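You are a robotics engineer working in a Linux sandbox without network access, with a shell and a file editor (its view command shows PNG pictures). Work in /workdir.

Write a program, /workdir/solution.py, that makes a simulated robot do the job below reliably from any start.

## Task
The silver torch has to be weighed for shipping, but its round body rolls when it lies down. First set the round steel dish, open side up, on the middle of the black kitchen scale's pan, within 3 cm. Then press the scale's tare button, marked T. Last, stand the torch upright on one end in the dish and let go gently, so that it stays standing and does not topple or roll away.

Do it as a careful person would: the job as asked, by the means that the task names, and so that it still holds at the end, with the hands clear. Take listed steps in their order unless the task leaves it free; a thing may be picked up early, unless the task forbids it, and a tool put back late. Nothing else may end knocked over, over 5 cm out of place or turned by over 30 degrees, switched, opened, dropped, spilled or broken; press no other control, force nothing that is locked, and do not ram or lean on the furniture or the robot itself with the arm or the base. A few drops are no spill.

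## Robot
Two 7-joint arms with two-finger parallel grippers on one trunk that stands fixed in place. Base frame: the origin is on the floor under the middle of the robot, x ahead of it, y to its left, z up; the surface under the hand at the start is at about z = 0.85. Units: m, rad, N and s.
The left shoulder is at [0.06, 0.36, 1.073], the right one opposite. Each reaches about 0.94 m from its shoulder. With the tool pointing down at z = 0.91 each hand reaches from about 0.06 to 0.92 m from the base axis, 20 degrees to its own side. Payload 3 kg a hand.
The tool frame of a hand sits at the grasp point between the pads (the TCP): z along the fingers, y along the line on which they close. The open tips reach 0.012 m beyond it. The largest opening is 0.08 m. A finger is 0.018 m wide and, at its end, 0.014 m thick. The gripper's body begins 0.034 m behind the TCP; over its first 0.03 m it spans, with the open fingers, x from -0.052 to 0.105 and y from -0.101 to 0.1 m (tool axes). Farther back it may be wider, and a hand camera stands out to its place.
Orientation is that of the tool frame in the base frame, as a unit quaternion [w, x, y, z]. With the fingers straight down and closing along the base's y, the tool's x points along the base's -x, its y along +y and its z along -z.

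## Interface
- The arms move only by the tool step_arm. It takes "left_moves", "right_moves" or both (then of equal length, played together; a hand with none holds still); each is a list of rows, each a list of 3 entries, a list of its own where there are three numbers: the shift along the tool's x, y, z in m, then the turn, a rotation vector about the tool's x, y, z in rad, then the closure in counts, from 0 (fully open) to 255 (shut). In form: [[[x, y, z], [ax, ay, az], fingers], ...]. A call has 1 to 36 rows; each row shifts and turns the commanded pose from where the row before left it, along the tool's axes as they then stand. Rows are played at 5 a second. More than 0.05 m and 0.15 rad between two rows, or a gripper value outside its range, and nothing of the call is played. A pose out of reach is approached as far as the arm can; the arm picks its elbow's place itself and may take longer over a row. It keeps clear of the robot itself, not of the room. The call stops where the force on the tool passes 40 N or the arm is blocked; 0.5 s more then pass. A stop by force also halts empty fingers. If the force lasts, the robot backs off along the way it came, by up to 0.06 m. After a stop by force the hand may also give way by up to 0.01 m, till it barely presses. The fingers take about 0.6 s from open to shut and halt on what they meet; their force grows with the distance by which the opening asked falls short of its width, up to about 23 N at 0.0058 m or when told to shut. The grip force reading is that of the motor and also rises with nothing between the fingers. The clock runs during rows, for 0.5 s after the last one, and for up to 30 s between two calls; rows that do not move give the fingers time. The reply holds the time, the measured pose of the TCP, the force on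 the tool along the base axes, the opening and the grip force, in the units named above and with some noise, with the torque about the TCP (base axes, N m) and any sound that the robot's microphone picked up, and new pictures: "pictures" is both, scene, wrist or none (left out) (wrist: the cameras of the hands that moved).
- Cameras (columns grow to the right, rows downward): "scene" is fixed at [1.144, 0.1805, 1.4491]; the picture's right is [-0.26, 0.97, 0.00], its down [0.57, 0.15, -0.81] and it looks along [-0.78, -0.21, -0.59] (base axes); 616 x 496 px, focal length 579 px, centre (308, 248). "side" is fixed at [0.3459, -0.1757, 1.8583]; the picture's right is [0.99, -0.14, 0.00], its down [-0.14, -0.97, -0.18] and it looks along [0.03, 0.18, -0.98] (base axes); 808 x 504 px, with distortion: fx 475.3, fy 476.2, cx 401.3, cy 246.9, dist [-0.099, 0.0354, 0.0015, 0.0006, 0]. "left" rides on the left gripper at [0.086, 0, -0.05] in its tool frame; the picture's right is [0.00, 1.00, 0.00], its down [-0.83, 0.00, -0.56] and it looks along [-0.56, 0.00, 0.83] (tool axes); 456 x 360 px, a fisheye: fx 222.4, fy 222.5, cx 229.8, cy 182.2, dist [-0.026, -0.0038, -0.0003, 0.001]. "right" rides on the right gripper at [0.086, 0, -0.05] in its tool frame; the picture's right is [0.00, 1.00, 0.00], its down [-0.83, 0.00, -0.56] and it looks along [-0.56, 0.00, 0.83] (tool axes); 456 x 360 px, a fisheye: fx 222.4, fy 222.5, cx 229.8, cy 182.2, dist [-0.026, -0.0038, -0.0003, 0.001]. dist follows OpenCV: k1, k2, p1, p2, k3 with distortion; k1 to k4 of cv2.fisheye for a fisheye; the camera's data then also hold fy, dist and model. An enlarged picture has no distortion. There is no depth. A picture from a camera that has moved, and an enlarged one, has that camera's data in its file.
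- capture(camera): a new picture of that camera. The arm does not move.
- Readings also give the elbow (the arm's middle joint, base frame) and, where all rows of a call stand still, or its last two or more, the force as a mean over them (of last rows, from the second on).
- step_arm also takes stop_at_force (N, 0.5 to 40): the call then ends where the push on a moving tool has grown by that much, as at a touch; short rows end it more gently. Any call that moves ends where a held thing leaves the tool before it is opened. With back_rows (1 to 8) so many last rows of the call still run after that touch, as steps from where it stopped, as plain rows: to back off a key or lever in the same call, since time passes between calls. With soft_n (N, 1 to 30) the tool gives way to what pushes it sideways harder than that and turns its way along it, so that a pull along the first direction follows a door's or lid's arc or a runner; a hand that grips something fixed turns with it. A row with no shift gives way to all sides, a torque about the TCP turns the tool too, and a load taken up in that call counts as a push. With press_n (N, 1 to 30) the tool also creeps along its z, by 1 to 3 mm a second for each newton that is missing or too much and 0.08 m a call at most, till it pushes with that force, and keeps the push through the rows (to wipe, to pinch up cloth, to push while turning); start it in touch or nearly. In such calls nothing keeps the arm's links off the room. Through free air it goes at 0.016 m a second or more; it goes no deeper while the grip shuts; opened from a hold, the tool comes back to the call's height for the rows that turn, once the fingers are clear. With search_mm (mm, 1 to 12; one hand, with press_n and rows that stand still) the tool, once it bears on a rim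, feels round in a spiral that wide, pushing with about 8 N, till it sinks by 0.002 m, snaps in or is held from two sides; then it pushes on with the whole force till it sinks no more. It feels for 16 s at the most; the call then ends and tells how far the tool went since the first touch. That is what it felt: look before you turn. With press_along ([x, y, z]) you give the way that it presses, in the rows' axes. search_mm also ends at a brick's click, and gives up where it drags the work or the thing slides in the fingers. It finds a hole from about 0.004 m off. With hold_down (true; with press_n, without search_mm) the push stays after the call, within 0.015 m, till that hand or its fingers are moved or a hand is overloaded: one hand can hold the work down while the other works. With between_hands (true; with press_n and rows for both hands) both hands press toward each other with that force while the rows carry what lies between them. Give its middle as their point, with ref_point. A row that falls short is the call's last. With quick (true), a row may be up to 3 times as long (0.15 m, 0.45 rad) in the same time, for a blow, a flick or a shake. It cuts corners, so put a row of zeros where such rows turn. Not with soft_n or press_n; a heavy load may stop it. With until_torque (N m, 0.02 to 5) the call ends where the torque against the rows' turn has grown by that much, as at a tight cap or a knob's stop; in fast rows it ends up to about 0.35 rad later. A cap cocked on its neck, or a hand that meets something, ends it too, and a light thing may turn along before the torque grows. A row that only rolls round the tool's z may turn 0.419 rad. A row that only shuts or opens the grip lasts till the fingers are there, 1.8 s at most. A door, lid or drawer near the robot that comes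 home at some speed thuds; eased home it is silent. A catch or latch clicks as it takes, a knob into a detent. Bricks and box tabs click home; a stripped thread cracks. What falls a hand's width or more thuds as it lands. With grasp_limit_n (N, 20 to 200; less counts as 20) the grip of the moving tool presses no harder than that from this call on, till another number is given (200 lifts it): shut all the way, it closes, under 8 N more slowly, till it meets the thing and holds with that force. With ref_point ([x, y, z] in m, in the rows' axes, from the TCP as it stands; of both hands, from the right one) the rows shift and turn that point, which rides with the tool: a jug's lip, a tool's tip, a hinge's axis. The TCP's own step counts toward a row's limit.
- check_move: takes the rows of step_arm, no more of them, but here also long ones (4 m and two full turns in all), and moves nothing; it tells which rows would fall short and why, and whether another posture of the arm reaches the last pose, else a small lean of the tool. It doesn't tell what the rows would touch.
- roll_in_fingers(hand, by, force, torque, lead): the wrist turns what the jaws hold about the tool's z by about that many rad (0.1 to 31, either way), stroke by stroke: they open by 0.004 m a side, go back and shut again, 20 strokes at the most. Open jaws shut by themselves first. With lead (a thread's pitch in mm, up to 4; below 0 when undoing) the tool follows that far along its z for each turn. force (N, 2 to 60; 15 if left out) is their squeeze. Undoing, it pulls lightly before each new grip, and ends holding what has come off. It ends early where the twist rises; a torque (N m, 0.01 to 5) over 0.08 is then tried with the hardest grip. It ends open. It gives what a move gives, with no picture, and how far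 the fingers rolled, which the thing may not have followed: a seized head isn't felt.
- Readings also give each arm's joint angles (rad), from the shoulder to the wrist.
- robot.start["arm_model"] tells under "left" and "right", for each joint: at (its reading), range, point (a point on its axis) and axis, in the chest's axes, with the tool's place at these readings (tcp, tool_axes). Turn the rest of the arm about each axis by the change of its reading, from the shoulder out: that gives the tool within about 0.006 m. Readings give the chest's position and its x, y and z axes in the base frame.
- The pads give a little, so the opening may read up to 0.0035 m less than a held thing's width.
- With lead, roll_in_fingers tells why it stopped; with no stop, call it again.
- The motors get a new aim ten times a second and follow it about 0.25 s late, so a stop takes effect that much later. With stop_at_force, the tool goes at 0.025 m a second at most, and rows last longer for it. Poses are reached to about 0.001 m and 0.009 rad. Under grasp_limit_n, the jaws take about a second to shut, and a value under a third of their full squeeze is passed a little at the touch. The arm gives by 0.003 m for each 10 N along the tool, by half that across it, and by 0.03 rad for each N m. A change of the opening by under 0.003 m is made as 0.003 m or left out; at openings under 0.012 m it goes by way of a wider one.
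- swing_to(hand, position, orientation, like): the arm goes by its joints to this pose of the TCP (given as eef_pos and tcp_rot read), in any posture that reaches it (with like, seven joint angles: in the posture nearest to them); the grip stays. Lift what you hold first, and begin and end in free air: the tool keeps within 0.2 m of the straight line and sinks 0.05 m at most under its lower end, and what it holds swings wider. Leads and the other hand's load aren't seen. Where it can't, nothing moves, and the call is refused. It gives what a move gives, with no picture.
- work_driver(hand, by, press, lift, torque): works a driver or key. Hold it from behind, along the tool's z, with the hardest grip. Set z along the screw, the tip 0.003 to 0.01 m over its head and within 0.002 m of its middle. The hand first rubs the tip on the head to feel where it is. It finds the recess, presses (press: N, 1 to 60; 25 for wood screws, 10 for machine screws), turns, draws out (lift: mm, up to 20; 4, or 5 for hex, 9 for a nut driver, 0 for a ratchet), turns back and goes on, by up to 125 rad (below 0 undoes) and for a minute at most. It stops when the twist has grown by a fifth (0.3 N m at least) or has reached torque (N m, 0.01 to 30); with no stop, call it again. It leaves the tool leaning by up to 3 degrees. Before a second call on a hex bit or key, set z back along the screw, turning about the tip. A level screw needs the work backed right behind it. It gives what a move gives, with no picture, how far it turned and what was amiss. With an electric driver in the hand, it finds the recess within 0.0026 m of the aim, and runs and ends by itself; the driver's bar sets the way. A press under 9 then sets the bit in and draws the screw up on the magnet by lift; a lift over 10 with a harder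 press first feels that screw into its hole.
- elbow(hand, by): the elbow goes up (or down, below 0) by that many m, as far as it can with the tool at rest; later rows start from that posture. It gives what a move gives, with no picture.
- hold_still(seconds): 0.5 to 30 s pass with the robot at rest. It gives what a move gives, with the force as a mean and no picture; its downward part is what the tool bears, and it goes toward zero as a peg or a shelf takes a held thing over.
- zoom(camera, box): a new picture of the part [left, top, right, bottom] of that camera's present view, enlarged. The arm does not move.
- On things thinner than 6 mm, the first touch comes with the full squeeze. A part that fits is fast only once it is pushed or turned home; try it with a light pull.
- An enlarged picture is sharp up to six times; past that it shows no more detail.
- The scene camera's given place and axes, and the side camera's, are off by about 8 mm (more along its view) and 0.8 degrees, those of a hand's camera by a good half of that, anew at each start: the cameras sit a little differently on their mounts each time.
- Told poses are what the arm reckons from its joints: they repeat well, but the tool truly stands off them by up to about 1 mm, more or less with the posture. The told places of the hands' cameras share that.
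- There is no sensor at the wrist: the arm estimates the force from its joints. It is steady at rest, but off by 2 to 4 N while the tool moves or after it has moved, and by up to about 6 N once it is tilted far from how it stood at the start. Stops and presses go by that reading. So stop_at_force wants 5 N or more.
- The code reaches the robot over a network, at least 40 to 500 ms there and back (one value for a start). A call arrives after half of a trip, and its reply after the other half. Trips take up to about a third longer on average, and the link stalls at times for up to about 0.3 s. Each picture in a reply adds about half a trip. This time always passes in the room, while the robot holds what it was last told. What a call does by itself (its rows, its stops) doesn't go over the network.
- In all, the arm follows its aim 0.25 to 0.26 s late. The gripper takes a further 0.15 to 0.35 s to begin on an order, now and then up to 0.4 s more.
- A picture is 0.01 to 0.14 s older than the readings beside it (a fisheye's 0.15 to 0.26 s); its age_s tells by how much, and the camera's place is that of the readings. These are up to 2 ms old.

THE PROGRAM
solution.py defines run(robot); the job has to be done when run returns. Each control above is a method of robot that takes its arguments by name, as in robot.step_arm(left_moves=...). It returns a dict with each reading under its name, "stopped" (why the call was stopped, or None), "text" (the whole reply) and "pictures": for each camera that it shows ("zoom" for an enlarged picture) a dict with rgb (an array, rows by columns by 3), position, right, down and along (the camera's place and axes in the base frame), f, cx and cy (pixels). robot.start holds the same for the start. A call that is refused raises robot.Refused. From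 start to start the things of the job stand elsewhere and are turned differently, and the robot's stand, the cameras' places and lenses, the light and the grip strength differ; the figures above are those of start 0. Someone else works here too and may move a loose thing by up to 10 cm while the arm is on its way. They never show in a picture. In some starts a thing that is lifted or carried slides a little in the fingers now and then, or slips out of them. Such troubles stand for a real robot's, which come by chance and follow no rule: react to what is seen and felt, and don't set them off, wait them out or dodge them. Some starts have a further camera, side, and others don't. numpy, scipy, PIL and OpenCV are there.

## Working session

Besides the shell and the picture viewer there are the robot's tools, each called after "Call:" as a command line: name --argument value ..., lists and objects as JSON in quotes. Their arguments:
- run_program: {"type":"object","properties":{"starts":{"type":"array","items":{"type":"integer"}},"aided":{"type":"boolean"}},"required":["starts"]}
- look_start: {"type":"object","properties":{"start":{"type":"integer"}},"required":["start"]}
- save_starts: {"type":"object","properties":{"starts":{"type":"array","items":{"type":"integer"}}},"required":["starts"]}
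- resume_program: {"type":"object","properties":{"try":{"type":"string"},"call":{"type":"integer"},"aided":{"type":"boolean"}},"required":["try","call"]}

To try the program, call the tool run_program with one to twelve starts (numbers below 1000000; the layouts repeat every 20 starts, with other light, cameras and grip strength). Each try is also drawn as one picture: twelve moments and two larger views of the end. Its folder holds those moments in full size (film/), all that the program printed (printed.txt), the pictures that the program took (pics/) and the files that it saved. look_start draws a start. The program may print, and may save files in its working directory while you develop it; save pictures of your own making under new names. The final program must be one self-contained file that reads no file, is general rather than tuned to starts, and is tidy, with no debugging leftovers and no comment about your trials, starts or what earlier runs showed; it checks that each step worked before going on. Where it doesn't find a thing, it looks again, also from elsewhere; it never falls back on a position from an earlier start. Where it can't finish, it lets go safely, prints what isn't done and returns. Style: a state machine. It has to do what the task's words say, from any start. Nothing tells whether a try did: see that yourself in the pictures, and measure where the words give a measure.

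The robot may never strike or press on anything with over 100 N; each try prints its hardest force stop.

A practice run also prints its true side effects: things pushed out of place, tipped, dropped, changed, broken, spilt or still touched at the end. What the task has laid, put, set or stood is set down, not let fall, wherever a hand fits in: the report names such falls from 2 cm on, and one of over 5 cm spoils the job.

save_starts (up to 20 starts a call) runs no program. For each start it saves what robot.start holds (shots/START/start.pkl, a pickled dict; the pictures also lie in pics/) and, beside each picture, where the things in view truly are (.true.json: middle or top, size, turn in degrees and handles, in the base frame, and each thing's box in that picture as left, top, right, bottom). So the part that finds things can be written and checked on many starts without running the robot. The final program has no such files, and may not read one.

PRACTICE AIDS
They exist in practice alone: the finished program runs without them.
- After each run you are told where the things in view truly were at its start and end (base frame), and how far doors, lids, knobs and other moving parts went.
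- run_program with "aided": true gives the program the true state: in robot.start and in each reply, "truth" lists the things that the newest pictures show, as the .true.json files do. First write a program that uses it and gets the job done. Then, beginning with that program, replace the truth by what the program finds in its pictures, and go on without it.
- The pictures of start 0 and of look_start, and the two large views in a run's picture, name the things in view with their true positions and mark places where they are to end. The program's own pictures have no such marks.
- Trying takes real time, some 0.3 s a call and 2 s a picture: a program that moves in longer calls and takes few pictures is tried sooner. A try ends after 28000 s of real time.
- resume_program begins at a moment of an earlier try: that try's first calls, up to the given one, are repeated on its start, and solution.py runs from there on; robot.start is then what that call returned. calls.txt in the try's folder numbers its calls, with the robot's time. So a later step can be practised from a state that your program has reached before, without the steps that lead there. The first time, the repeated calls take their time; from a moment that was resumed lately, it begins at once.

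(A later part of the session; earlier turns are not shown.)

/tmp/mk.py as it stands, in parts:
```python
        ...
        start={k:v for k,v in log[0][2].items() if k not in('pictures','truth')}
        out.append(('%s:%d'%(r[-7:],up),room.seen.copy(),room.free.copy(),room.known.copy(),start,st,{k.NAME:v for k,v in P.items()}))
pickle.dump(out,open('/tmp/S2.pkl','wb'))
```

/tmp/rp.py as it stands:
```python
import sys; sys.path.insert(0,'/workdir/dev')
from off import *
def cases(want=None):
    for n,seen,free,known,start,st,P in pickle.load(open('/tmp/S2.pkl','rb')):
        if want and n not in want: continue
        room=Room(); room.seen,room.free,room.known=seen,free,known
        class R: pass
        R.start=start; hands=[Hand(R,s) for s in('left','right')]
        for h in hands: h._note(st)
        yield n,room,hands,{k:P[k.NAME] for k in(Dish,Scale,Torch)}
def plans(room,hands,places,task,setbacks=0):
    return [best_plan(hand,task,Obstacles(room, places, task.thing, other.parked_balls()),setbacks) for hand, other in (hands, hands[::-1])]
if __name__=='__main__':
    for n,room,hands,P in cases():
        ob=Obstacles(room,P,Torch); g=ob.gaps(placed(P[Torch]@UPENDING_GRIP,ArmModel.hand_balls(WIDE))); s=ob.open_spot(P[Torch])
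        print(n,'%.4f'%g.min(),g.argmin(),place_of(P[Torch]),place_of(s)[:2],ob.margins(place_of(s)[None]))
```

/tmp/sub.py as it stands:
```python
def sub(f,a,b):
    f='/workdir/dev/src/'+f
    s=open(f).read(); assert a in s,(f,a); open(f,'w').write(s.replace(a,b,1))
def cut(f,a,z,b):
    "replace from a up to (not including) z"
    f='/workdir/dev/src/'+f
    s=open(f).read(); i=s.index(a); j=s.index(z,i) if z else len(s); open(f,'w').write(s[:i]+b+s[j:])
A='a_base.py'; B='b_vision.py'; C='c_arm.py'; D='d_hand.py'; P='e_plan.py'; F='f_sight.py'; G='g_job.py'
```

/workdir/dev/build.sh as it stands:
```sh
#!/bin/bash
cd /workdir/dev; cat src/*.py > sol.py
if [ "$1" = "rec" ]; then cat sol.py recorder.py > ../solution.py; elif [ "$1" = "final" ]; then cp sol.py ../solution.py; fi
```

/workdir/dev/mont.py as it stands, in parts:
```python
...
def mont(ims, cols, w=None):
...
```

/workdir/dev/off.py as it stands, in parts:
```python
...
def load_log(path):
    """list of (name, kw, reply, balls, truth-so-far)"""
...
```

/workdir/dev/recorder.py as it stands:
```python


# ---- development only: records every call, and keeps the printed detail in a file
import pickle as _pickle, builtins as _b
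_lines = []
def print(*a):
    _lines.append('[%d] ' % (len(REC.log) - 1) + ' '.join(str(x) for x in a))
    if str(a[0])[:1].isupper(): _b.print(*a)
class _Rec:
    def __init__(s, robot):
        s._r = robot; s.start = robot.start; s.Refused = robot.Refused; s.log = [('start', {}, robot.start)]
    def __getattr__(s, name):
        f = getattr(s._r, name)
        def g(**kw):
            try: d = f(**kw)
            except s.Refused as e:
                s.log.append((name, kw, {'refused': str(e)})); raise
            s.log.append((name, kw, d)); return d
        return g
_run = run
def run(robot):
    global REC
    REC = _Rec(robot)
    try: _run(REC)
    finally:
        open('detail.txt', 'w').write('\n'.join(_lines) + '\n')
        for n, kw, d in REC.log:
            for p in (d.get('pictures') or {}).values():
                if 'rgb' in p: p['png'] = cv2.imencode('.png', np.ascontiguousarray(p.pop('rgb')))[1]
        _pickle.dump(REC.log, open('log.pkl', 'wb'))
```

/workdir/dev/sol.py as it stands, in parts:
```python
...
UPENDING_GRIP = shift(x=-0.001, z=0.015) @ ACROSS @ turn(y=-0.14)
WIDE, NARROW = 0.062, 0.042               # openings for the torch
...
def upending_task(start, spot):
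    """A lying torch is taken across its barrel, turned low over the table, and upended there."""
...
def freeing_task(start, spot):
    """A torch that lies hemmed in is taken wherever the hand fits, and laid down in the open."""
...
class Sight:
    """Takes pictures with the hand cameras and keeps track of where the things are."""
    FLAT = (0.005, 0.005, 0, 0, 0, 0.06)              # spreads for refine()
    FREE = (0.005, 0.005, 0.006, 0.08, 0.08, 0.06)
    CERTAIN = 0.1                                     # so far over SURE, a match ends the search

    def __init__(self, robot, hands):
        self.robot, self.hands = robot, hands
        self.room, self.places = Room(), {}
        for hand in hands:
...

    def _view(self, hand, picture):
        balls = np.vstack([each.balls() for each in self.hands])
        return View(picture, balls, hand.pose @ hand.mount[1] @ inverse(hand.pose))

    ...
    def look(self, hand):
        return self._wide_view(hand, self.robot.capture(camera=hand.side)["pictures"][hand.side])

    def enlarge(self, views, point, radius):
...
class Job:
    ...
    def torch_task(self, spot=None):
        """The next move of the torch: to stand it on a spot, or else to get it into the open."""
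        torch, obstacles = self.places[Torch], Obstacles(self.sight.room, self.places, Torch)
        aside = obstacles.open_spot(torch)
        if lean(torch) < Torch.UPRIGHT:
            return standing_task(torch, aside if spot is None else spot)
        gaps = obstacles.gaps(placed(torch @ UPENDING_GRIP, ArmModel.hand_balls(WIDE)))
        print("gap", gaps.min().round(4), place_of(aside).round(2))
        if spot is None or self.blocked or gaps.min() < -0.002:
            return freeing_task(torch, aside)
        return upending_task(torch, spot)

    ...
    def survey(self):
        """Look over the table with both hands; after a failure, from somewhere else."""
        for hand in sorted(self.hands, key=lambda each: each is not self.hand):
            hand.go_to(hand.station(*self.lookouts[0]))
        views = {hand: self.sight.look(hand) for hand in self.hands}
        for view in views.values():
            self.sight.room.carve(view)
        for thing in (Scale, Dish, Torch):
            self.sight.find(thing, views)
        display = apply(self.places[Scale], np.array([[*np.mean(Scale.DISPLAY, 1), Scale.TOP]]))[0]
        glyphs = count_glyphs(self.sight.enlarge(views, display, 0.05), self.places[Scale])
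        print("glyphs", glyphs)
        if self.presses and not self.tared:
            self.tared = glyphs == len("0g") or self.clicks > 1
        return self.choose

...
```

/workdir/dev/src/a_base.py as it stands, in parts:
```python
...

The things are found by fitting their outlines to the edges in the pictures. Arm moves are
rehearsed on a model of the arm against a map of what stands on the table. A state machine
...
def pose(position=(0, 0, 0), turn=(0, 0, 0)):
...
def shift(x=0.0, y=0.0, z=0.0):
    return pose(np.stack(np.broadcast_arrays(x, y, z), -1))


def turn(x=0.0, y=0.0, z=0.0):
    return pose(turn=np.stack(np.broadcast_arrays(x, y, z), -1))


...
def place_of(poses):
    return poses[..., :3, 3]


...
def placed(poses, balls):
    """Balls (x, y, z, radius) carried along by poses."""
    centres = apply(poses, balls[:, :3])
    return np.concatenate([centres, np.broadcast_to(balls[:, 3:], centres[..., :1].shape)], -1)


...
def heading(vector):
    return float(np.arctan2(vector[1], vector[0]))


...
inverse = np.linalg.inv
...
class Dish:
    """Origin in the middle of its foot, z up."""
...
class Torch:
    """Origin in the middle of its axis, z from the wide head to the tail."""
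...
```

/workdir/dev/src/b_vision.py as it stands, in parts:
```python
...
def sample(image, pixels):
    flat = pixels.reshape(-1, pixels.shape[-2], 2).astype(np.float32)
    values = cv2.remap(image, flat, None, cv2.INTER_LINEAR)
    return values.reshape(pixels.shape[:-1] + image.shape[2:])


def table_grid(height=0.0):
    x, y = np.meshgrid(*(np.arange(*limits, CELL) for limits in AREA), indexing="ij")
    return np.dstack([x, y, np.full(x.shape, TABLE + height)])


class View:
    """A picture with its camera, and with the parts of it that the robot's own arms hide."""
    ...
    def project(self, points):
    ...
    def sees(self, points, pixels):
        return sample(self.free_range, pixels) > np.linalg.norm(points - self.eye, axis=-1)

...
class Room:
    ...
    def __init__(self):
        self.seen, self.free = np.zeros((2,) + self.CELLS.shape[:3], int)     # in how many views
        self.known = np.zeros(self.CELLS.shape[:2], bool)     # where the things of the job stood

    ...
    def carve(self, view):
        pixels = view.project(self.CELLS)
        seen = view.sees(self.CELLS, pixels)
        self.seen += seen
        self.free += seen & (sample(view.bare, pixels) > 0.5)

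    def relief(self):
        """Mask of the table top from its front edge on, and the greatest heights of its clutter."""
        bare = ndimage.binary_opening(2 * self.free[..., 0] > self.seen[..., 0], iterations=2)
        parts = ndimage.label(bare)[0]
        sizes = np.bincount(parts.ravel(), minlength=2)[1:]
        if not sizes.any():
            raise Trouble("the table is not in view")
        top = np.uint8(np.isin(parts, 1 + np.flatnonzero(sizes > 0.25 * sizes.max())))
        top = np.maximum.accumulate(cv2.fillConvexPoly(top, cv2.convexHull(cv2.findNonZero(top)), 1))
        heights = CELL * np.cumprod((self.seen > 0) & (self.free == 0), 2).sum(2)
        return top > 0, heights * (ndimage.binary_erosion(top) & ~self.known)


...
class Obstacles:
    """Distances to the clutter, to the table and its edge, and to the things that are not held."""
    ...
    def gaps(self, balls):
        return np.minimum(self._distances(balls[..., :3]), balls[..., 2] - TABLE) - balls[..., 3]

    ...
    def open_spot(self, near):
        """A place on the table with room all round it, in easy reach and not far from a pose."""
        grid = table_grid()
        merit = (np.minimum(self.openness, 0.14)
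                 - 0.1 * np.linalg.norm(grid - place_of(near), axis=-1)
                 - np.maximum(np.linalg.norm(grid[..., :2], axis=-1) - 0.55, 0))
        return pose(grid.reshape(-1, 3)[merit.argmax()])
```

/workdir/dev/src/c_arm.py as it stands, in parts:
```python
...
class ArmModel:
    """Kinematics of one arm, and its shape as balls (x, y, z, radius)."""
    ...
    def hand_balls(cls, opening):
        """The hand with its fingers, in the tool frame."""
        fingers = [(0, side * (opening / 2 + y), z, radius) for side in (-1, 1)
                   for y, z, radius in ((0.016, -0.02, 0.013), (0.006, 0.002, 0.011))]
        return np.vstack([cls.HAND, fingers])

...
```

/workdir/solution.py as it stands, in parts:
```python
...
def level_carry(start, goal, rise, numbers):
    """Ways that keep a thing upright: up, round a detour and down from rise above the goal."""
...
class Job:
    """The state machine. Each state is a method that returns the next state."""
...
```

View /tmp/x.png

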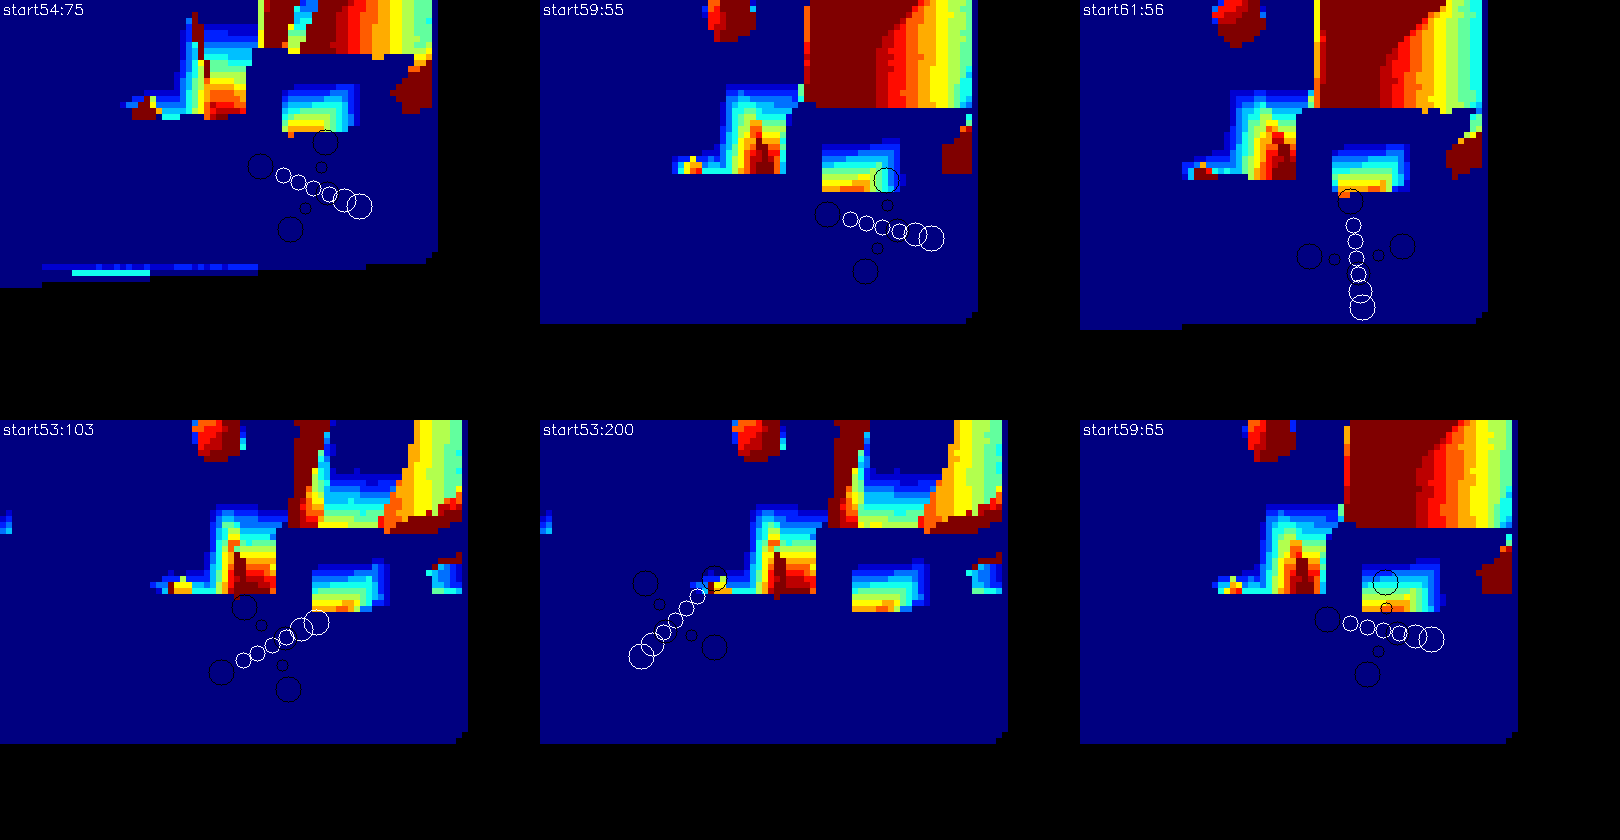

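```bash
cd /workdir/dev; cat > /tmp/m6.py <<'E'
from rp import *
import glob
ims=[]; K=int(sys.argv[2])
for n,room,hands,P in cases():
    r=[x for x in sorted(glob.glob('/workdir/runs/01[014]_'+n.split(':')[0]))][0]; log=load_log(r)
    v=View(log[0][2]['pictures']['scene'],log[0][3]); v.bare=cv2.erode(v.bare,cv2.getStructuringElement(cv2.MORPH_ELLIPSE,(K,K)))
    g0=Obstacles(room,P,Torch).gaps(placed(P[Torch]@UPENDING_GRIP,ArmModel.hand_balls(WIDE))).min()
    room.carve(v)
    g1=Obstacles(room,P,Torch).gaps(placed(P[Torch]@UPENDING_GRIP,ArmModel.hand_balls(WIDE))).min()
    if g0<0.004: print(n,'%.4f %.4f'%(g0,g1))
    if n not in sys.argv[1].split(','): continue
    top,h=room.relief(); im=cv2.applyColorMap(np.uint8(np.clip(h*2000,0,255)),cv2.COLORMAP_JET); im[~top]=0
    im=cv2.resize(im[:80][::-1,::-1],None,fx=4,fy=4,interpolation=0)
    cv2.putText(im,n,(2,14),0,0.5,(255,255,255)); ims.append(im)
    s=v.rgb[:,:,::-1].copy(); s[v.bare>0]//=2; ims.append(cv2.resize(s,(544,320)))
cv2.imwrite('/tmp/x.png',mont(ims,4))
E
python /tmp/m6.py start61:56,start59:55,start53:103,start54:75,start44:70,start47:155 21
```

```text
start51:77 0.0018 0.0018
start53:57 -0.0045 0.0064
start54:75 -0.0076 0.0064
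start59:55 -0.0053 -0.0053
start59:86 -0.0027 -0.0027
start61:56 -0.0140 -0.0140
start53:59 -0.0045 0.0064
start53:103 -0.0119 0.0047
start53:127 -0.0081 0.0064
start53:200 -0.0164 -0.0164
start59:57 -0.0053 -0.0053
start59:65 -0.0290 -0.0290
```

View /tmp/x.png

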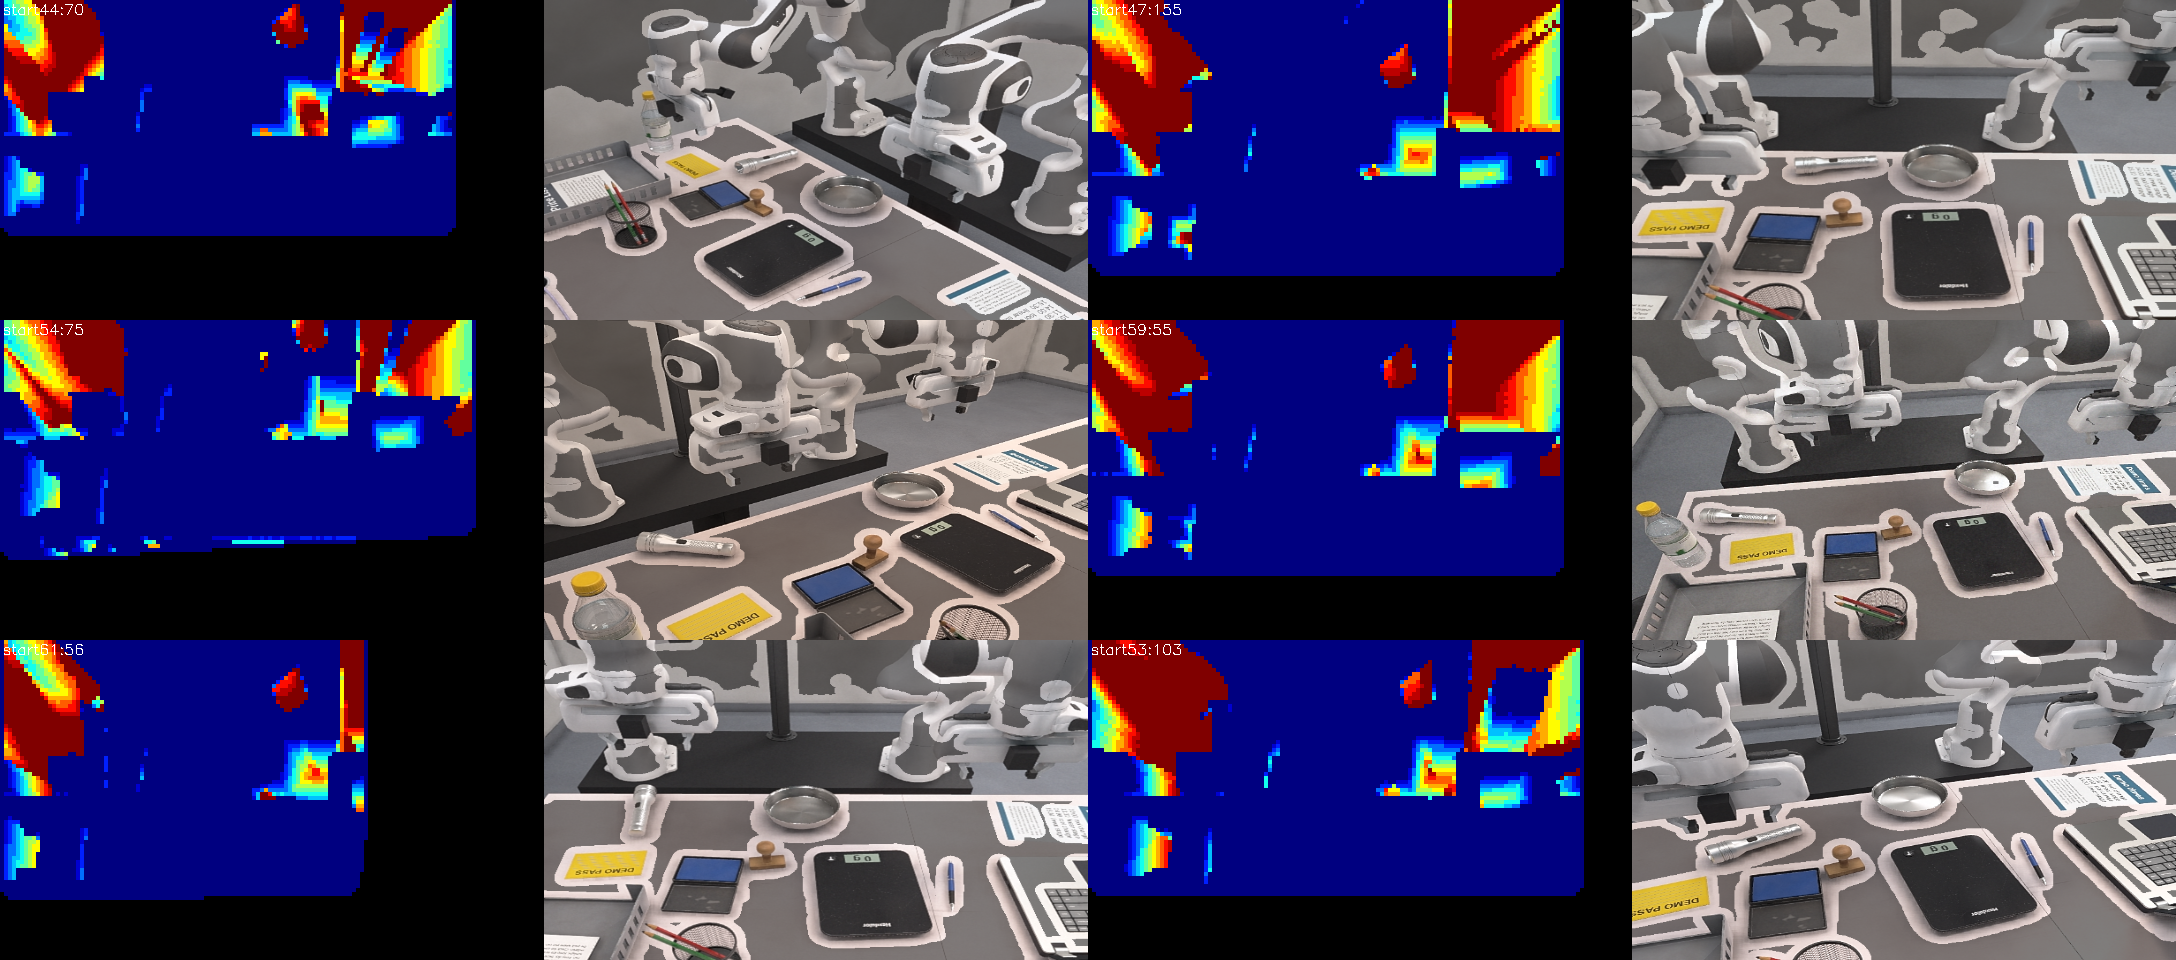

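```bash
cd /workdir/dev; cat > /tmp/e2.py <<'E'
from sub import *
cut(B,"        self.seen, self.free = np.zeros","        parts = ndimage.label(bare)[0]",'''        self.seen, self.free = np.zeros((2,) + self.CELLS.shape[:3], bool)
        self.votes = np.zeros(self.CELLS.shape[:2], int)      # for and against being bare table
        self.known = np.zeros(self.CELLS.shape[:2], bool)     # where the things of the job stood

    def carve(self, view, doubt=0.0):
        """Take in a view whose aim may be off by the angle doubt."""
        size = 2 * int(doubt * view.camera["f"]) + 1
        bare = cv2.erode(view.bare, cv2.getStructuringElement(cv2.MORPH_ELLIPSE, (size, size)))
        pixels = view.project(self.CELLS)
        seen = view.sees(self.CELLS, pixels)
        free = seen & (sample(bare, pixels) > 0.5)
        self.free |= free
        if not doubt:
            self.seen |= seen
            self.votes += 2 * free[..., 0] - seen[..., 0]

    def exempt(self, balls):
        """What has been seen at these balls is a thing of the job, and no clutter."""
        apart = np.linalg.norm(table_grid()[:, :, None, :2] - balls[:, :2], axis=-1) - balls[:, 3]
        self.known |= apart.min(2) < 0.025

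    def relief(self):
        """Mask of the table top from its front edge on, and the greatest heights of its clutter."""
        bare = ndimage.binary_opening((self.votes > 0) | self.known, iterations=2)
''')
sub(B,"np.cumprod((self.seen > 0) & (self.free == 0), 2)","np.cumprod(self.seen & ~self.free, 2)")
sub(F,'''    def _view(self, hand, picture):
        balls = np.vstack([each.balls() for each in self.hands])
        return View(picture, balls, hand.pose''','''    def _arms(self):
        return np.vstack([hand.balls() for hand in self.hands])

    def _capture(self, camera):
        return self.robot.capture(camera=camera)["pictures"][camera]

    def _view(self, hand, picture):
        return View(picture, self._arms(), hand.pose''')
sub(F,'''self.robot.capture(camera=hand.side)["pictures"][hand.side])
''','''self._capture(hand.side))

    def overview(self):
        """The views of both hands, by hand. They and the scene camera's also improve the map."""
        views = {hand: self.look(hand) for hand in self.hands}
        for view in views.values():
            self.room.carve(view)
        self.room.carve(View(self._capture("scene"), self._arms()), doubt=0.02)
        return views
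''')
sub(G,'''        views = {hand: self.sight.look(hand) for hand in self.hands}
        for view in views.values():
            self.sight.room.carve(view)
''','''        views = self.sight.overview()
''')
sub(G,"gaps.min() < -0.002","gaps.min() < -0.005")
sub(F,"Takes pictures with the hand cameras and keeps track of where the things are.","Takes the pictures, and keeps the map and the places of the things.")
E
python /tmp/e2.py && ./build.sh
sed -i 's/room.seen.copy(),room.free.copy(),room.known.copy()/(room.seen.copy(),room.votes.copy()),room.free.copy(),room.known.copy()/; s/^    done=-1/    done=-1; room.carve(View(log[0][2]["pictures"]["scene"],log[0][3]),0.02)/' /tmp/mk.py; sed -i 's/room.seen,room.free,room.known=/(room.seen,room.votes),room.free,room.known=/' /tmp/rp.py; python /tmp/mk.py
cat > /tmp/m7.py <<'E'
from rp import *
def describe(p,task,room,P):
    g=p.grip; ob=Obstacles(room,P,Torch); G=task.start@g
    return '%s %.0f along %.3f camside %.0f tool z %s gap %.4f h %.2f'%(p.hand.side,p.cost,g[2,3],np.sign(g[2,0]),(inverse(task.start)@G)[:3,2].round(2),ob.gaps(placed(G,ArmModel.hand_balls(task.opening))).min(),p.way[0][2,3])
for n,room,hands,P in cases(['start53:200','start59:65','start61:56','start53:90']):
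    for wall in ([0] if n!='start53:200' else [0,1,2]):
        if wall: P[Torch]=P[Scale]@shift(x=-0.128-0.0185)@turn(z=np.pi/2*(-1)**wall+0.04*(-1)**(wall+1))@Torch.LYING
        t=time.time(); task=freeing_task(P[Torch],Obstacles(room,P,Torch).open_spot(P[Torch]))
        print(n,wall,place_of(task.goal),[describe(p,task,room,P) for p in plans(room,hands,P,task)],round(time.time()-t))
for n,room,hands,P in cases(['start53:152','start59:55','start61:56','start53:90','start44:70','start47:155','start55:85','start57:56']):
    task=upending_task(P[Torch],pose(place_of(P[Dish]))@shift(z=Dish.FLOOR)); ps=plans(room,hands,P,task); p=min(ps,key=lambda p:p.cost)
    print(n,[round(float(q.cost)) for q in ps],'h %.2f'%p.way[0][2,3],round(np.degrees(heading(p.way[-1][:3,0]))),p.hand.side[0],place_of(p.way[-2])[:2].round(2),place_of(P[Scale])[:2])
E
python /tmp/m7.py
```

```text
start53:90 0 [ 0.44  -0.06   0.869] ['left 34 along 0.050 camside 1 tool z [0.94 0.29 0.18] gap 0.0232 h 1.00', 'right 44 along 0.014 camside -1 tool z [ 0.84 -0.26 -0.48] gap 0.0068 h 0.95'] 4
start61:56 0 [ 0.42  -0.26   0.869] ['left 24 along -0.008 camside -1 tool z [ 0.88 -0.12 -0.45] gap 0.0066 h 0.93', 'right 22 along -0.009 camside -1 tool z [ 0.94  0.03 -0.33] gap 0.0093 h 0.93'] 4
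start53:200 0 [ 0.44  -0.06   0.869] ['left 29 along -0.009 camside -1 tool z [ 0.97 -0.05 -0.26] gap 0.0090 h 0.98', 'right 28 along -0.007 camside -1 tool z [ 0.98 -0.02 -0.19] gap 0.0096 h 0.97'] 4
start53:200 1 [0.43  0.05  0.869] ['left 34 along -0.006 camside -1 tool z [ 0.91  0.27 -0.31] gap -0.0003 h 0.94', 'right 32 along -0.011 camside 1 tool z [0.93 0.28 0.26] gap -0.0000 h 0.97'] 4
start53:200 2 [0.43  0.05  0.869] ['left 33 along -0.012 camside 1 tool z [ 0.85 -0.25  0.45] gap -0.0002 h 0.96', 'right 32 along -0.009 camside -1 tool z [ 0.91 -0.3  -0.28] gap 0.0006 h 0.97'] 5
start59:65 0 [ 0.44  -0.17   0.869] ['left 57 along 0.060 camside 1 tool z [ 0.93 -0.34 -0.1 ] gap -0.0043 h 0.96', 'right 58 along 0.060 camside 1 tool z [ 0.95 -0.3  -0.1 ] gap -0.0046 h 0.98'] 4
start44:70 [25, 24] h 0.91 -16 r [0.48 0.2 ] [0.728 0.181]
start47:155 [26, 31] h 0.94 19 l [0.41 0.  ] [0.628 0.131]
start53:90 [61, 1094] h 1.01 62 l [ 0.52 -0.06] [0.678 0.081]
start55:85 [1792, 25] h 0.92 -36 r [0.43 0.01] [0.678 0.081]
start57:56 [26, 31] h 0.92 24 l [ 0.4  -0.09] [0.628 0.081]
start59:55 [106, 75] h 0.98 -11 r [0.42 0.18] [0.678 0.131]
start61:56 [141, 192] h 0.98 -42 l [0.5  0.38] [0.678 0.181]
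start53:152 [30, 47] h 0.98 -67 l [0.48 0.22] [0.678 0.081]
```

```bash
cd /workdir/dev; cat > /tmp/inj2.py <<'E'

# ---- development only: the torch is first laid against the scale's front wall
_tt = Job.torch_task
_fake = {'n': 0}
def torch_task(self, spot=None):
    if Torch in self.settled: _fake['n'] = 1
    if _fake['n']: return _tt(self, spot)
    start = self.places[Torch]; task = freeing_task(start, pose())
    sign = np.sign((inverse(self.places[Scale]) @ start)[1, 2])
    goal = self.places[Scale] @ shift(x=-0.128 - 0.0225) @ turn(z=np.pi / 2 * sign) @ Torch.LYING
    def family(numbers):
        grips = task.family(numbers)[0]
        return grips, level_carry(start, goal, 0.02, numbers[4:7] * [[1], [1], [0]])
    return task._replace(goal=goal, family=family)
Job.torch_task = torch_task
E
./build.sh rec; cat /tmp/inj2.py >> ../solution.py
```

```text
(no output)
```

Call:
run_program --starts '[44,53,61]' --aided true

```text
start 44: the program ran to its end; ended at 250 s after 158 calls; force stops 0; side effects: none; picture: runs/015_start44/film.png
truly, at the start (base frame, m): steel parts dish middle [0.457, 0.1, 0.871], turned -131.0 degrees; kitchen scale pan top [0.728, 0.181, 0.868], turned -87.0 degrees; kitchen scale tare button middle [0.627, 0.12, 0.869], slid to -0.0 (shut 0.0, open 0.002); torch middle [0.483, -0.161, 0.872], turned -2.0 degrees; parts dish top [0.457, 0.1, 0.864], turned -131.0 degrees; ink pad middle [0.69, -0.09, 0.858], turned -94.0 degrees; rubber stamp middle [0.63, 0.01, 0.889], turned -82.0 degrees; pencil middle [0.873, -0.067, 0.927], turned -90.0 degrees; lid middle [0.64, -0.41, 1.06], turned -70.0 degrees; index card middle [0.63, -0.27, 0.851], turned -85.0 degrees; pencil middle [0.887, -0.067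, 0.927], turned -90.0 degrees; pen pot middle [0.88, -0.05, 0.899], turned -90.0 degrees; water bottle middle [0.64, -0.41, 0.956], turned -70.0 degrees; pen middle [0.69, 0.32, 0.855], turned -10.0 degrees; grey laptop right key middle [0.725, 0.473, 0.873], slid to -0.0 (shut 0.0, open 0.002); grey laptop down key middle [0.725, 0.491, 0.873], slid to -0.0 (shut 0.0, open 0.002)
truly, at the end (base frame, m): steel parts dish middle [0.73, 0.184, 0.889], turned -149.0 degrees; kitchen scale pan top [0.728, 0.181, 0.868], turned -87.0 degrees; kitchen scale tare button middle [0.627, 0.12, 0.869], slid to -0.0 (shut 0.0, open 0.002); torch middle [0.73, 0.184, 0.964], turned 47.0 degrees; parts dish top [0.73, 0.184, 0.882], turned -149.0 degrees; lid middle [0.64, -0.41, 1.06], turned -70.0 degrees; rubber stamp middle [0.63, 0.01, 0.889], turned -82.0 degrees; water bottle middle [0.64, -0.41, 0.956], turned -70.0 degrees; index card middle [0.63, -0.27, 0.851], turned -85.0 degrees; ink pad middle [0.69, -0.09, 0.858], turned -94.0 degrees; kitchen scale middle [0.71, 0.18, 0.859], turned -87.0 degrees; pen middle [0.69, 0.32, 0.855], turned -10.0 degrees
truly, parts that move: kitchen scale tare button slides from 0 (shut) to 2 (open) mm: -0 at the start, -0 to 1.5 on the way, -0 at the end; grey laptop right key slides from 0 (shut) to 2 (open) mm: -0 at the start, -0 to -0 on the way, -0 at the end; grey laptop down key slides from 0 (shut) to 2 (open) mm: -0 at the start, -0 to -0 on the way, -0 at the end; grey laptop up key slides from 0 (shut) to 2 (open) mm: -0 at the start, -0 to -0 on the way, -0 at the end; grey laptop shift key slides from 0 (shut) to 2 (open) mm: -0 at the start, -0 to -0 on the way, -0 at the end; grey laptop left key slides from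 0 (shut) to 2 (open) mm: -0 at the start, -0 to -0 on the way, -0 at the end; right cupboard left door turns from 0 (shut) to 100 (open) degrees: 0 at the start, 0 to 0 on the way, 0 at the end; grey laptop delete key slides from 0 (shut) to 2 (open) mm: -0 at the start, -0 to -0 on the way, -0 at the end
Setback in survey: the torch was not found
Done: the dish is on the pan, the scale is tared and the torch stands in the dish.

start 53: the program ran to its end; ended at 367 s after 191 calls; force stops 0; side effects: none; picture: runs/015_start53/film.png
truly, at the start (base frame, m): steel parts dish middle [0.391, 0.077, 0.871], turned -112.0 degrees; kitchen scale pan top [0.678, 0.081, 0.868], turned -87.0 degrees; kitchen scale tare button middle [0.577, 0.02, 0.869], slid to -0.0 (shut 0.0, open 0.002); torch middle [0.469, -0.224, 0.872], turned -71.0 degrees; parts dish top [0.391, 0.077, 0.864], turned -112.0 degrees; ink pad middle [0.64, -0.19, 0.858], turned -94.0 degrees; rubber stamp middle [0.58, -0.09, 0.889], turned -82.0 degrees; pencil middle [0.823, -0.167, 0.927], turned -90.0 degrees; index card middle [0.58, -0.37, 0.851], turned -85.0 degrees; pencil middle [0.837, -0.167, 0.927], turned -90.0 degrees; grey laptop right key middle [0.675, 0.373, 0.873], slid to -0.0 (shut 0.0, open 0.002); pen middle [0.64, 0.22, 0.855], turned -10.0 degrees; grey laptop end key middle [0.693, 0.373, 0.873], slid to -0.0 (shut 0.0, open 0.002); grey laptop down key middle [0.675, 0.391, 0.873], slid to -0.0 (shut 0.0, open 0.002); grey laptop pgdn key middle [0.71, 0.373, 0.873], slid to -0.0 (shut 0.0, open 0.002); grey laptop pgup key middle [0.728, 0.373, 0.873], slid to -0.0 (shut 0.0, open 0.002)
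truly, at the end (base frame, m): steel parts dish middle [0.679, 0.081, 0.889], turned -92.0 degrees; kitchen scale pan top [0.679, 0.081, 0.868], turned -87.0 degrees; kitchen scale tare button middle [0.578, 0.02, 0.869], slid to -0.0 (shut 0.0, open 0.002); torch middle [0.683, 0.083, 0.964], turned -129.0 degrees; parts dish top [0.679, 0.081, 0.882], turned -92.0 degrees; rubber stamp middle [0.58, -0.09, 0.889], turned -82.0 degrees; ink pad middle [0.64, -0.19, 0.858], turned -94.0 degrees; pen middle [0.64, 0.22, 0.855], turned -10.0 degrees; kitchen scale middle [0.661, 0.08, 0.859], turned -87.0 degrees; lid middle [0.59, -0.51, 1.06], turned -70.0 degrees; index card middle [0.58, -0.37, 0.851], turned -85.0 degrees; pencil middle [0.823, -0.167, 0.927], turned -90.0 degrees; grey laptop right key middle [0.675, 0.373, 0.873], slid to -0.0 (shut 0.0, open 0.002); grey laptop end key middle [0.693, 0.373, 0.873], slid to -0.0 (shut 0.0, open 0.002); pencil middle [0.837, -0.167, 0.927], turned -90.0 degrees; grey laptop down key middle [0.675, 0.391, 0.873], slid to -0.0 (shut 0.0, open 0.002)
truly, parts that move: kitchen scale tare button slides from 0 (shut) to 2 (open) mm: -0 at the start, -0 to 1.5 on the way, -0 at the end; grey laptop right key slides from 0 (shut) to 2 (open) mm: -0 at the start, -0 to -0 on the way, -0 at the end; grey laptop end key slides from 0 (shut) to 2 (open) mm: -0 at the start, -0 to -0 on the way, -0 at the end; grey laptop down key slides from 0 (shut) to 2 (open) mm: -0 at the start, -0 to -0 on the way, -0 at the end; grey laptop pgdn key slides from 0 (shut) to 2 (open) mm: -0 at the start, -0 to -0 on the way, -0 at the end; grey laptop pgup key slides from 0 (shut) to 2 (open) mm: -0 at the start, -0 to -0 on the way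, -0 at the end; grey laptop up key slides from 0 (shut) to 2 (open) mm: -0 at the start, -0 to -0 on the way, -0 at the end; grey laptop left key slides from 0 (shut) to 2 (open) mm: -0 at the start, -0 to -0 on the way, -0 at the end
Setback in close_in: the dish was not found
Setback in carry: the load has slipped out of the fingers
Done: the dish is on the pan, the scale is tared and the torch stands in the dish.

start 61: the program ran to its end; ended at 250 s after 146 calls; force stops 0; side effects: none; picture: runs/015_start61/film.png
truly, at the start (base frame, m): steel parts dish middle [0.408, 0.068, 0.871], turned 135.0 degrees; kitchen scale pan top [0.678, 0.181, 0.868], turned -87.0 degrees; kitchen scale tare button middle [0.577, 0.121, 0.869], slid to -0.0 (shut 0.0, open 0.002); torch middle [0.411, -0.248, 0.872], turned -174.0 degrees; parts dish top [0.408, 0.068, 0.864], turned 135.0 degrees; pen middle [0.64, 0.32, 0.855], turned -10.0 degrees; lid middle [0.59, -0.41, 1.06], turned -70.0 degrees; grey laptop right key middle [0.675, 0.473, 0.873], slid to -0.0 (shut 0.0, open 0.002); grey laptop end key middle [0.692, 0.473, 0.873], slid to -0.0 (shut 0.0, open 0.002); grey laptop down key middle [0.675, 0.491, 0.873], slid to -0.0 (shut 0.0, open 0.002); grey laptop pgdn key middle [0.71, 0.473, 0.873], slid to -0.0 (shut 0.0, open 0.002); grey laptop up key middle [0.674, 0.509, 0.873], slid to -0.0 (shut 0.0, open 0.002); grey laptop shift key middle [0.692, 0.507, 0.873], slid to -0.0 (shut 0.0, open 0.002); grey laptop pgup key middle [0.728, 0.474, 0.873], slid to -0.0 (shut 0.0, open 0.002); ink pad middle [0.64, -0.09, 0.858], turned -94.0 degrees; grey laptop left key middle [0.674, 0.527, 0.873], slid to -0.0 (shut 0.0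, open 0.002)
truly, at the end (base frame, m): steel parts dish middle [0.675, 0.185, 0.889], turned 144.0 degrees; kitchen scale pan top [0.679, 0.181, 0.868], turned -87.0 degrees; kitchen scale tare button middle [0.578, 0.121, 0.869], slid to -0.0 (shut 0.0, open 0.002); torch middle [0.662, 0.192, 0.964], turned -60.0 degrees; parts dish top [0.675, 0.185, 0.882], turned 144.0 degrees; lid middle [0.59, -0.41, 1.06], turned -70.0 degrees; water bottle middle [0.59, -0.41, 0.956], turned -70.0 degrees; index card middle [0.58, -0.27, 0.851], turned -85.0 degrees; pen middle [0.64, 0.32, 0.855], turned -10.0 degrees; kitchen scale middle [0.661, 0.18, 0.859], turned -87.0 degrees; ink pad middle [0.64, -0.09, 0.858], turned -94.0 degrees; rubber stamp middle [0.58, 0.01, 0.889], turned -82.0 degrees
truly, parts that move: kitchen scale tare button slides from 0 (shut) to 2 (open) mm: -0 at the start, -0 to 1.5 on the way, -0 at the end; grey laptop right key slides from 0 (shut) to 2 (open) mm: -0 at the start, -0 to -0 on the way, -0 at the end; grey laptop end key slides from 0 (shut) to 2 (open) mm: -0 at the start, -0 to -0 on the way, -0 at the end; grey laptop down key slides from 0 (shut) to 2 (open) mm: -0 at the start, -0 to -0 on the way, -0 at the end; grey laptop pgdn key slides from 0 (shut) to 2 (open) mm: -0 at the start, -0 to -0 on the way, -0 at the end; grey laptop up key slides from 0 (shut) to 2 (open) mm: -0 at the start, -0 to -0 on the way, -0 at the end; grey laptop shift key slides from 0 (shut) to 2 (open) mm: -0 at the start, -0 to -0 on the way, -0 at the end; grey laptop pgup key slides from 0 (shut) to 2 (open) mm: -0 at the start, -0 to -0 on the way, -0 at the end
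Done: the dish is on the pan, the scale is tared and the torch stands in the dish.
```

```bash
cd /workdir; for s in 44 53 61; do echo == $s; cut -c1-150 runs/015_start$s/detail.txt | grep -v -e '-- ' -e 'fit scale' -e 'glyphs' -e 'loose' -e 'fit dish'| sed 's/np.float64//g; s/array//g' | tail -n +8 | tail -48; done
```

```text
== 44
[22] fit torch 0.27 [0.495 0.578 0.869] 1.61
[23] fit torch 0.53 [ 0.479 -0.161  0.869] 1.61
[24] plan [(41.3), (42.2)] [ 0.5 -0.5 -0.3  2.4  0.2  1.2  0.2] [0.002 0.066 0.031] [(0.57, 0.23, 0.93, -10), (0.73, 0.18, 0.93, -
[29] track [0.78, 0.78] [([0.458, 0.1  , 0.85 ]), ([0.458, 0.1  , 0.85 ])]
[32] track [0.66, 0.66] [([0.457, 0.1  , 0.85 ]), ([0.457, 0.1  , 0.85 ])]
[36] held 0.62 0.27 [ 0.0027 -0.053   0.0521] [-0.02  0.01  0.01]
[38] held 0.62 0.6 [ 0.0035 -0.052   0.051 ] [-0.01  0.02  0.05]
[40] held 0.58 0.57 [ 0.003  -0.0531  0.0523] [0.   0.02 0.06]
[40] touch -0.001 0.003
[52] fit torch 0.52 [ 0.478 -0.162  0.869] 1.61
[53] plan [(4.4), (5.2)] [ 0.2  0.2  0.2  1.6 -0.   1.3 -2. ] [-0.104 -0.056  0.033] []
[58] track [0.72, 0.72] [([0.729, 0.184, 0.85 ]), ([0.73 , 0.184, 0.85 ])]
[61] track [0.58, 0.57] [([0.728, 0.183, 0.85 ]), ([0.728, 0.182, 0.85 ])]
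[63] press 0.8813 True
[74] fit torch 0.54 [ 0.479 -0.162  0.869] 1.61
[75] plan [(39.1), (38.9)] [ 0.4  0.1 -0.2  1.8  0.4  1.7  0.1] [-0.003  0.001 -0.012] [(0.51, 0.01, 0.93, 94), (0.58, 0.18, 0.93,
[80] fit torch 0.51 [ 0.481 -0.163  0.869] 1.61
[80] track [0.51, 0.51] [([ 0.481, -0.163,  0.869]), ([ 0.481, -0.163,  0.869])]
[83] fit torch 0.66 [ 0.482 -0.162  0.869] 1.61
[83] track [0.66, 0.66] [([ 0.482, -0.162,  0.869]), ([ 0.482, -0.162,  0.869])]
[89] touch 0.0033 0.001
[101] fit torch 0.55 [0.577 0.181 0.869] 1.61
[102] gap -0.013 [0.48 0.11 0.85]
[102] plan [(30.0), (30.3)] [ 0.5 -0.1  0.   2.1 -0.4  1.1 -0.7] [-0.004  0.001 -0.011] [(0.51, 0.18, 0.96, 103), (0.48, 0.11, 0.9
[107] fit torch 0.5 [0.577 0.18  0.869] 1.61
[107] track [0.5, 0.5] [([0.577, 0.18 , 0.869]), ([0.577, 0.18 , 0.869])]
[110] fit torch 0.6 [0.576 0.179 0.869] 1.61
[110] track [0.6, 0.6] [([0.576, 0.179, 0.869]), ([0.576, 0.179, 0.869])]
[115] touch 0.0019 0.0
[128] fit torch 0.53 [0.478 0.113 0.869] 1.61
[129] gap 0.005 [0.48 0.11 0.85]
[129] plan [(23.7), (27.2)] [ 0.1 -0.4  0.3  2.3  0.3  1.2 -0.9] [-0.001  0.     0.015] [(0.47, 0.09, 0.92, 40), (0.47, 0.09, 1.01
[134] fit torch 0.45 [0.481 0.114 0.869] 1.61
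[134] track [0.45, 0.45] [([0.481, 0.114, 0.869]), ([0.481, 0.114, 0.869])]
[137] fit torch 0.41 [0.48  0.113 0.869] 1.61
[137] track [0.41, 0.4] [([0.48 , 0.113, 0.869]), ([0.48 , 0.113, 0.869])]
[141] held 0.88 0.85 [-0.0154 -0.0007  0.0031] [-0.  0.  0.]
[143] held 0.93 0.89 [-0.0149 -0.0007  0.0031] [ 0.   -0.   -0.01]
[145] held 0.89 0.87 [-0.0146 -0.0006  0.0032] [ 0.    0.01 -0.  ]
[145] touch 0.0015 0.003
[157] fit torch 0.66 [0.732 0.189 0.964] 0.0
[158] Done: the dish is on the pan, the scale is tared and the torch stands in the dish.
== 53
[74] plan [(4.4), (4.5)] [ 0.4  0.2  0.2  1.6 -0.   1.3 -1.8] [-0.104 -0.056  0.033] []
[79] track [0.69, 0.69] [([0.68 , 0.083, 0.85 ]), ([0.68 , 0.083, 0.85 ])]
[82] track [0.54, 0.54] [([0.68 , 0.083, 0.85 ]), ([0.68 , 0.082, 0.85 ])]
[84] press 0.8815 True
[95] fit torch 0.46 [ 0.463 -0.223  0.869] 1.61
[96] fit torch 0.21 [0.722 0.409 0.869] 1.61
[97] fit torch 0.17 [ 0.802 -0.545  0.869] 1.61
[98] fit torch 0.17 [0.658 0.624 0.869] 1.61
[99] fit torch 0.24 [0.793 0.552 0.869] 1.61
[100] fit torch 0.27 [0.479 0.495 0.869] 1.61
[101] fit torch 0.27 [0.479 0.492 0.869] 1.61
[102] plan [(40.8), (40.8)] [ 1.1  0.5 -0.1  1.3 -0.1  1.4 -0.2] [-0.004  0.001 -0.004] [(0.52, -0.08, 0.96, 93), (0.53, 0.07, 0.9
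[107] fit torch 0.55 [ 0.469 -0.224  0.869] 1.61
[107] track [0.55, 0.55] [([ 0.469, -0.224,  0.869]), ([ 0.469, -0.224,  0.869])]
[110] fit torch 0.53 [ 0.468 -0.224  0.869] 1.61
[110] track [0.53, 0.52] [([ 0.468, -0.224,  0.869]), ([ 0.468, -0.224,  0.869])]
[115] touch 0.003 0.001
[127] fit torch 0.48 [0.528 0.079 0.869] 1.61
[128] fit torch 0.2 [0.686 0.409 0.869] 1.61
[129] fit torch 0.17 [0.656 0.564 0.869] 1.61
[130] fit torch 0.18 [ 0.8   -0.544  0.869] 1.61
[131] fit torch 0.18 [ 0.677 -0.547  0.869] 1.61
[132] fit torch 0.27 [0.479 0.494 0.869] 1.61
[133] fit torch 0.23 [0.791 0.464 0.869] 1.61
[134] gap -0.0131 [0.43 0.06 0.85]
[134] plan [(32.0), (32.1)] [-0.3  0.2  1.2  1.8 -0.6  1.6 -0.4] [-0.003  0.001 -0.011] [(0.48, 0.06, 0.94, 114), (0.43, 0.06, 0.9
[139] fit torch 0.33 [0.528 0.077 0.869] 1.61
[139] track [0.33, 0.32] [([0.528, 0.077, 0.869]), ([0.529, 0.077, 0.869])]
[140] fit torch 0.64 [0.529 0.077 0.869] 1.61
[140] track [0.64, 0.64] [([0.529, 0.077, 0.869]), ([0.529, 0.077, 0.869])]
[143] fit torch 0.56 [0.528 0.077 0.869] 1.61
[143] track [0.56, 0.56] [([0.528, 0.077, 0.869]), ([0.528, 0.077, 0.869])]
[147] Setback in carry: the load has slipped out of the fingers
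[159] fit torch 0.53 [0.451 0.053 0.869] 1.61
[160] gap 0.0051 [0.43 0.07 0.85]
[160] plan [(30.4), (122.0)] [-0.7 -0.8  1.   2.2  0.9  1.5 -1.2] [-0.001  0.     0.015] [(0.5, 0.26, 0.97, -62), (0.5, 0.26, 1.06
[165] fit torch 0.41 [0.451 0.052 0.869] 1.61
[165] track [0.41, 0.41] [([0.451, 0.052, 0.869]), ([0.451, 0.052, 0.869])]
[168] fit torch 0.34 [0.45  0.053 0.869] 1.61
[168] track [0.34, 0.34] [([0.45 , 0.053, 0.869]), ([0.45 , 0.053, 0.869])]
[169] fit torch 0.39 [0.45  0.049 0.869] 1.61
[169] track [0.39, 0.32] [([0.45 , 0.049, 0.869]), ([0.45 , 0.053, 0.869])]
[174] held 0.8 0.63 [-0.0171 -0.0006  0.0029] [ 0.   -0.01 -0.  ]
[176] held 0.85 0.81 [-0.017  -0.0009  0.0033] [0.   0.02 0.  ]
[178] held 0.87 0.87 [-0.0168 -0.0007  0.0031] [0.   0.01 0.  ]
[178] touch 0.001 0.007
[190] fit torch 0.59 [0.683 0.081 0.964] 0.0
[191] Done: the dish is on the pan, the scale is tared and the torch stands in the dish.
== 61
[26] held 0.7 0.58 [ 0.0034 -0.0568  0.0514] [-0.01 -0.03 -0.02]
[28] held 0.7 0.7 [ 0.0022 -0.0575  0.0522] [0.   0.01 0.02]
[28] touch 0.0004 0.019
[40] fit torch 0.58 [ 0.406 -0.247  0.869] 1.61
[41] plan [(4.5), (5.0)] [ 0.3  0.   0.1  1.9 -0.   1.3 -1.9] [-0.104 -0.056  0.033] []
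[46] track [0.72, 0.72] [([0.68 , 0.184, 0.85 ]), ([0.68 , 0.184, 0.85 ])]
[49] track [0.53, 0.53] [([0.679, 0.184, 0.85 ]), ([0.679, 0.183, 0.85 ])]
[51] press 0.8812 True
[62] fit torch 0.59 [ 0.408 -0.247  0.869] 1.61
[63] plan [(43.0), (65.5)] [ 1.   0.5 -0.2  1.2  0.6  1.5  0.8] [-0.004  0.001 -0.003] [(0.5, -0.05, 0.94, 93), (0.52, 0.17, 0.94,
[68] fit torch 0.47 [ 0.407 -0.248  0.869] 1.61
[68] track [0.47, 0.47] [([ 0.407, -0.248,  0.869]), ([ 0.407, -0.248,  0.869])]
[71] fit torch 0.64 [ 0.409 -0.249  0.869] 1.61
[71] track [0.64, 0.64] [([ 0.409, -0.249,  0.869]), ([ 0.409, -0.249,  0.869])]
[76] touch 0.0027 -0.001
[88] fit torch 0.58 [0.514 0.177 0.869] 1.61
[89] gap -0.0131 [0.43 0.32 0.85]
[89] plan [(29.4), (43.4)] [-0.3 -0.6  0.5  2.5  0.8  1.   1.3] [-0.003  0.001 -0.008] [(0.42, 0.22, 0.93, 69), (0.43, 0.32, 0.93,
[94] fit torch 0.45 [0.521 0.173 0.869] 1.61
[94] track [0.45, 0.45] [([0.521, 0.173, 0.869]), ([0.521, 0.173, 0.869])]
[97] fit torch 0.59 [0.522 0.174 0.869] 1.61
[97] track [0.59, 0.59] [([0.522, 0.174, 0.869]), ([0.522, 0.174, 0.869])]
[103] touch 0.0039 0.001
[115] fit torch 0.62 [0.425 0.318 0.869] 1.61
[116] gap 0.0054 [0.43 0.32 0.85]
[116] plan [(26.0), (750.6)] [-0.6 -0.5  0.5  2.3  0.3  1.5 -2.6] [-0.001  0.     0.015] [(0.47, 0.37, 0.93, -67), (0.47, 0.37, 1.
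[121] fit torch 0.58 [0.436 0.322 0.869] 1.61
[121] track [0.58, 0.58] [([0.436, 0.322, 0.869]), ([0.435, 0.322, 0.869])]
[124] fit torch 0.62 [0.434 0.321 0.869] 1.61
[124] track [0.62, 0.62] [([0.434, 0.321, 0.869]), ([0.434, 0.321, 0.869])]
[129] held 0.81 0.53 [-0.0186 -0.0007  0.0034] [-0.    0.02 -0.  ]
[131] held 0.95 0.92 [-0.0172  0.0004  0.0037] [-0.    0.02 -0.01]
[133] held 0.86 0.84 [-0.018   0.0005  0.0034] [ 0.   -0.   -0.01]
[133] touch 0.0012 0.005
[145] fit torch 0.53 [0.653 0.19  0.964] 0.0
[146] Done: the dish is on the pan, the scale is tared and the torch stands in the dish.
```

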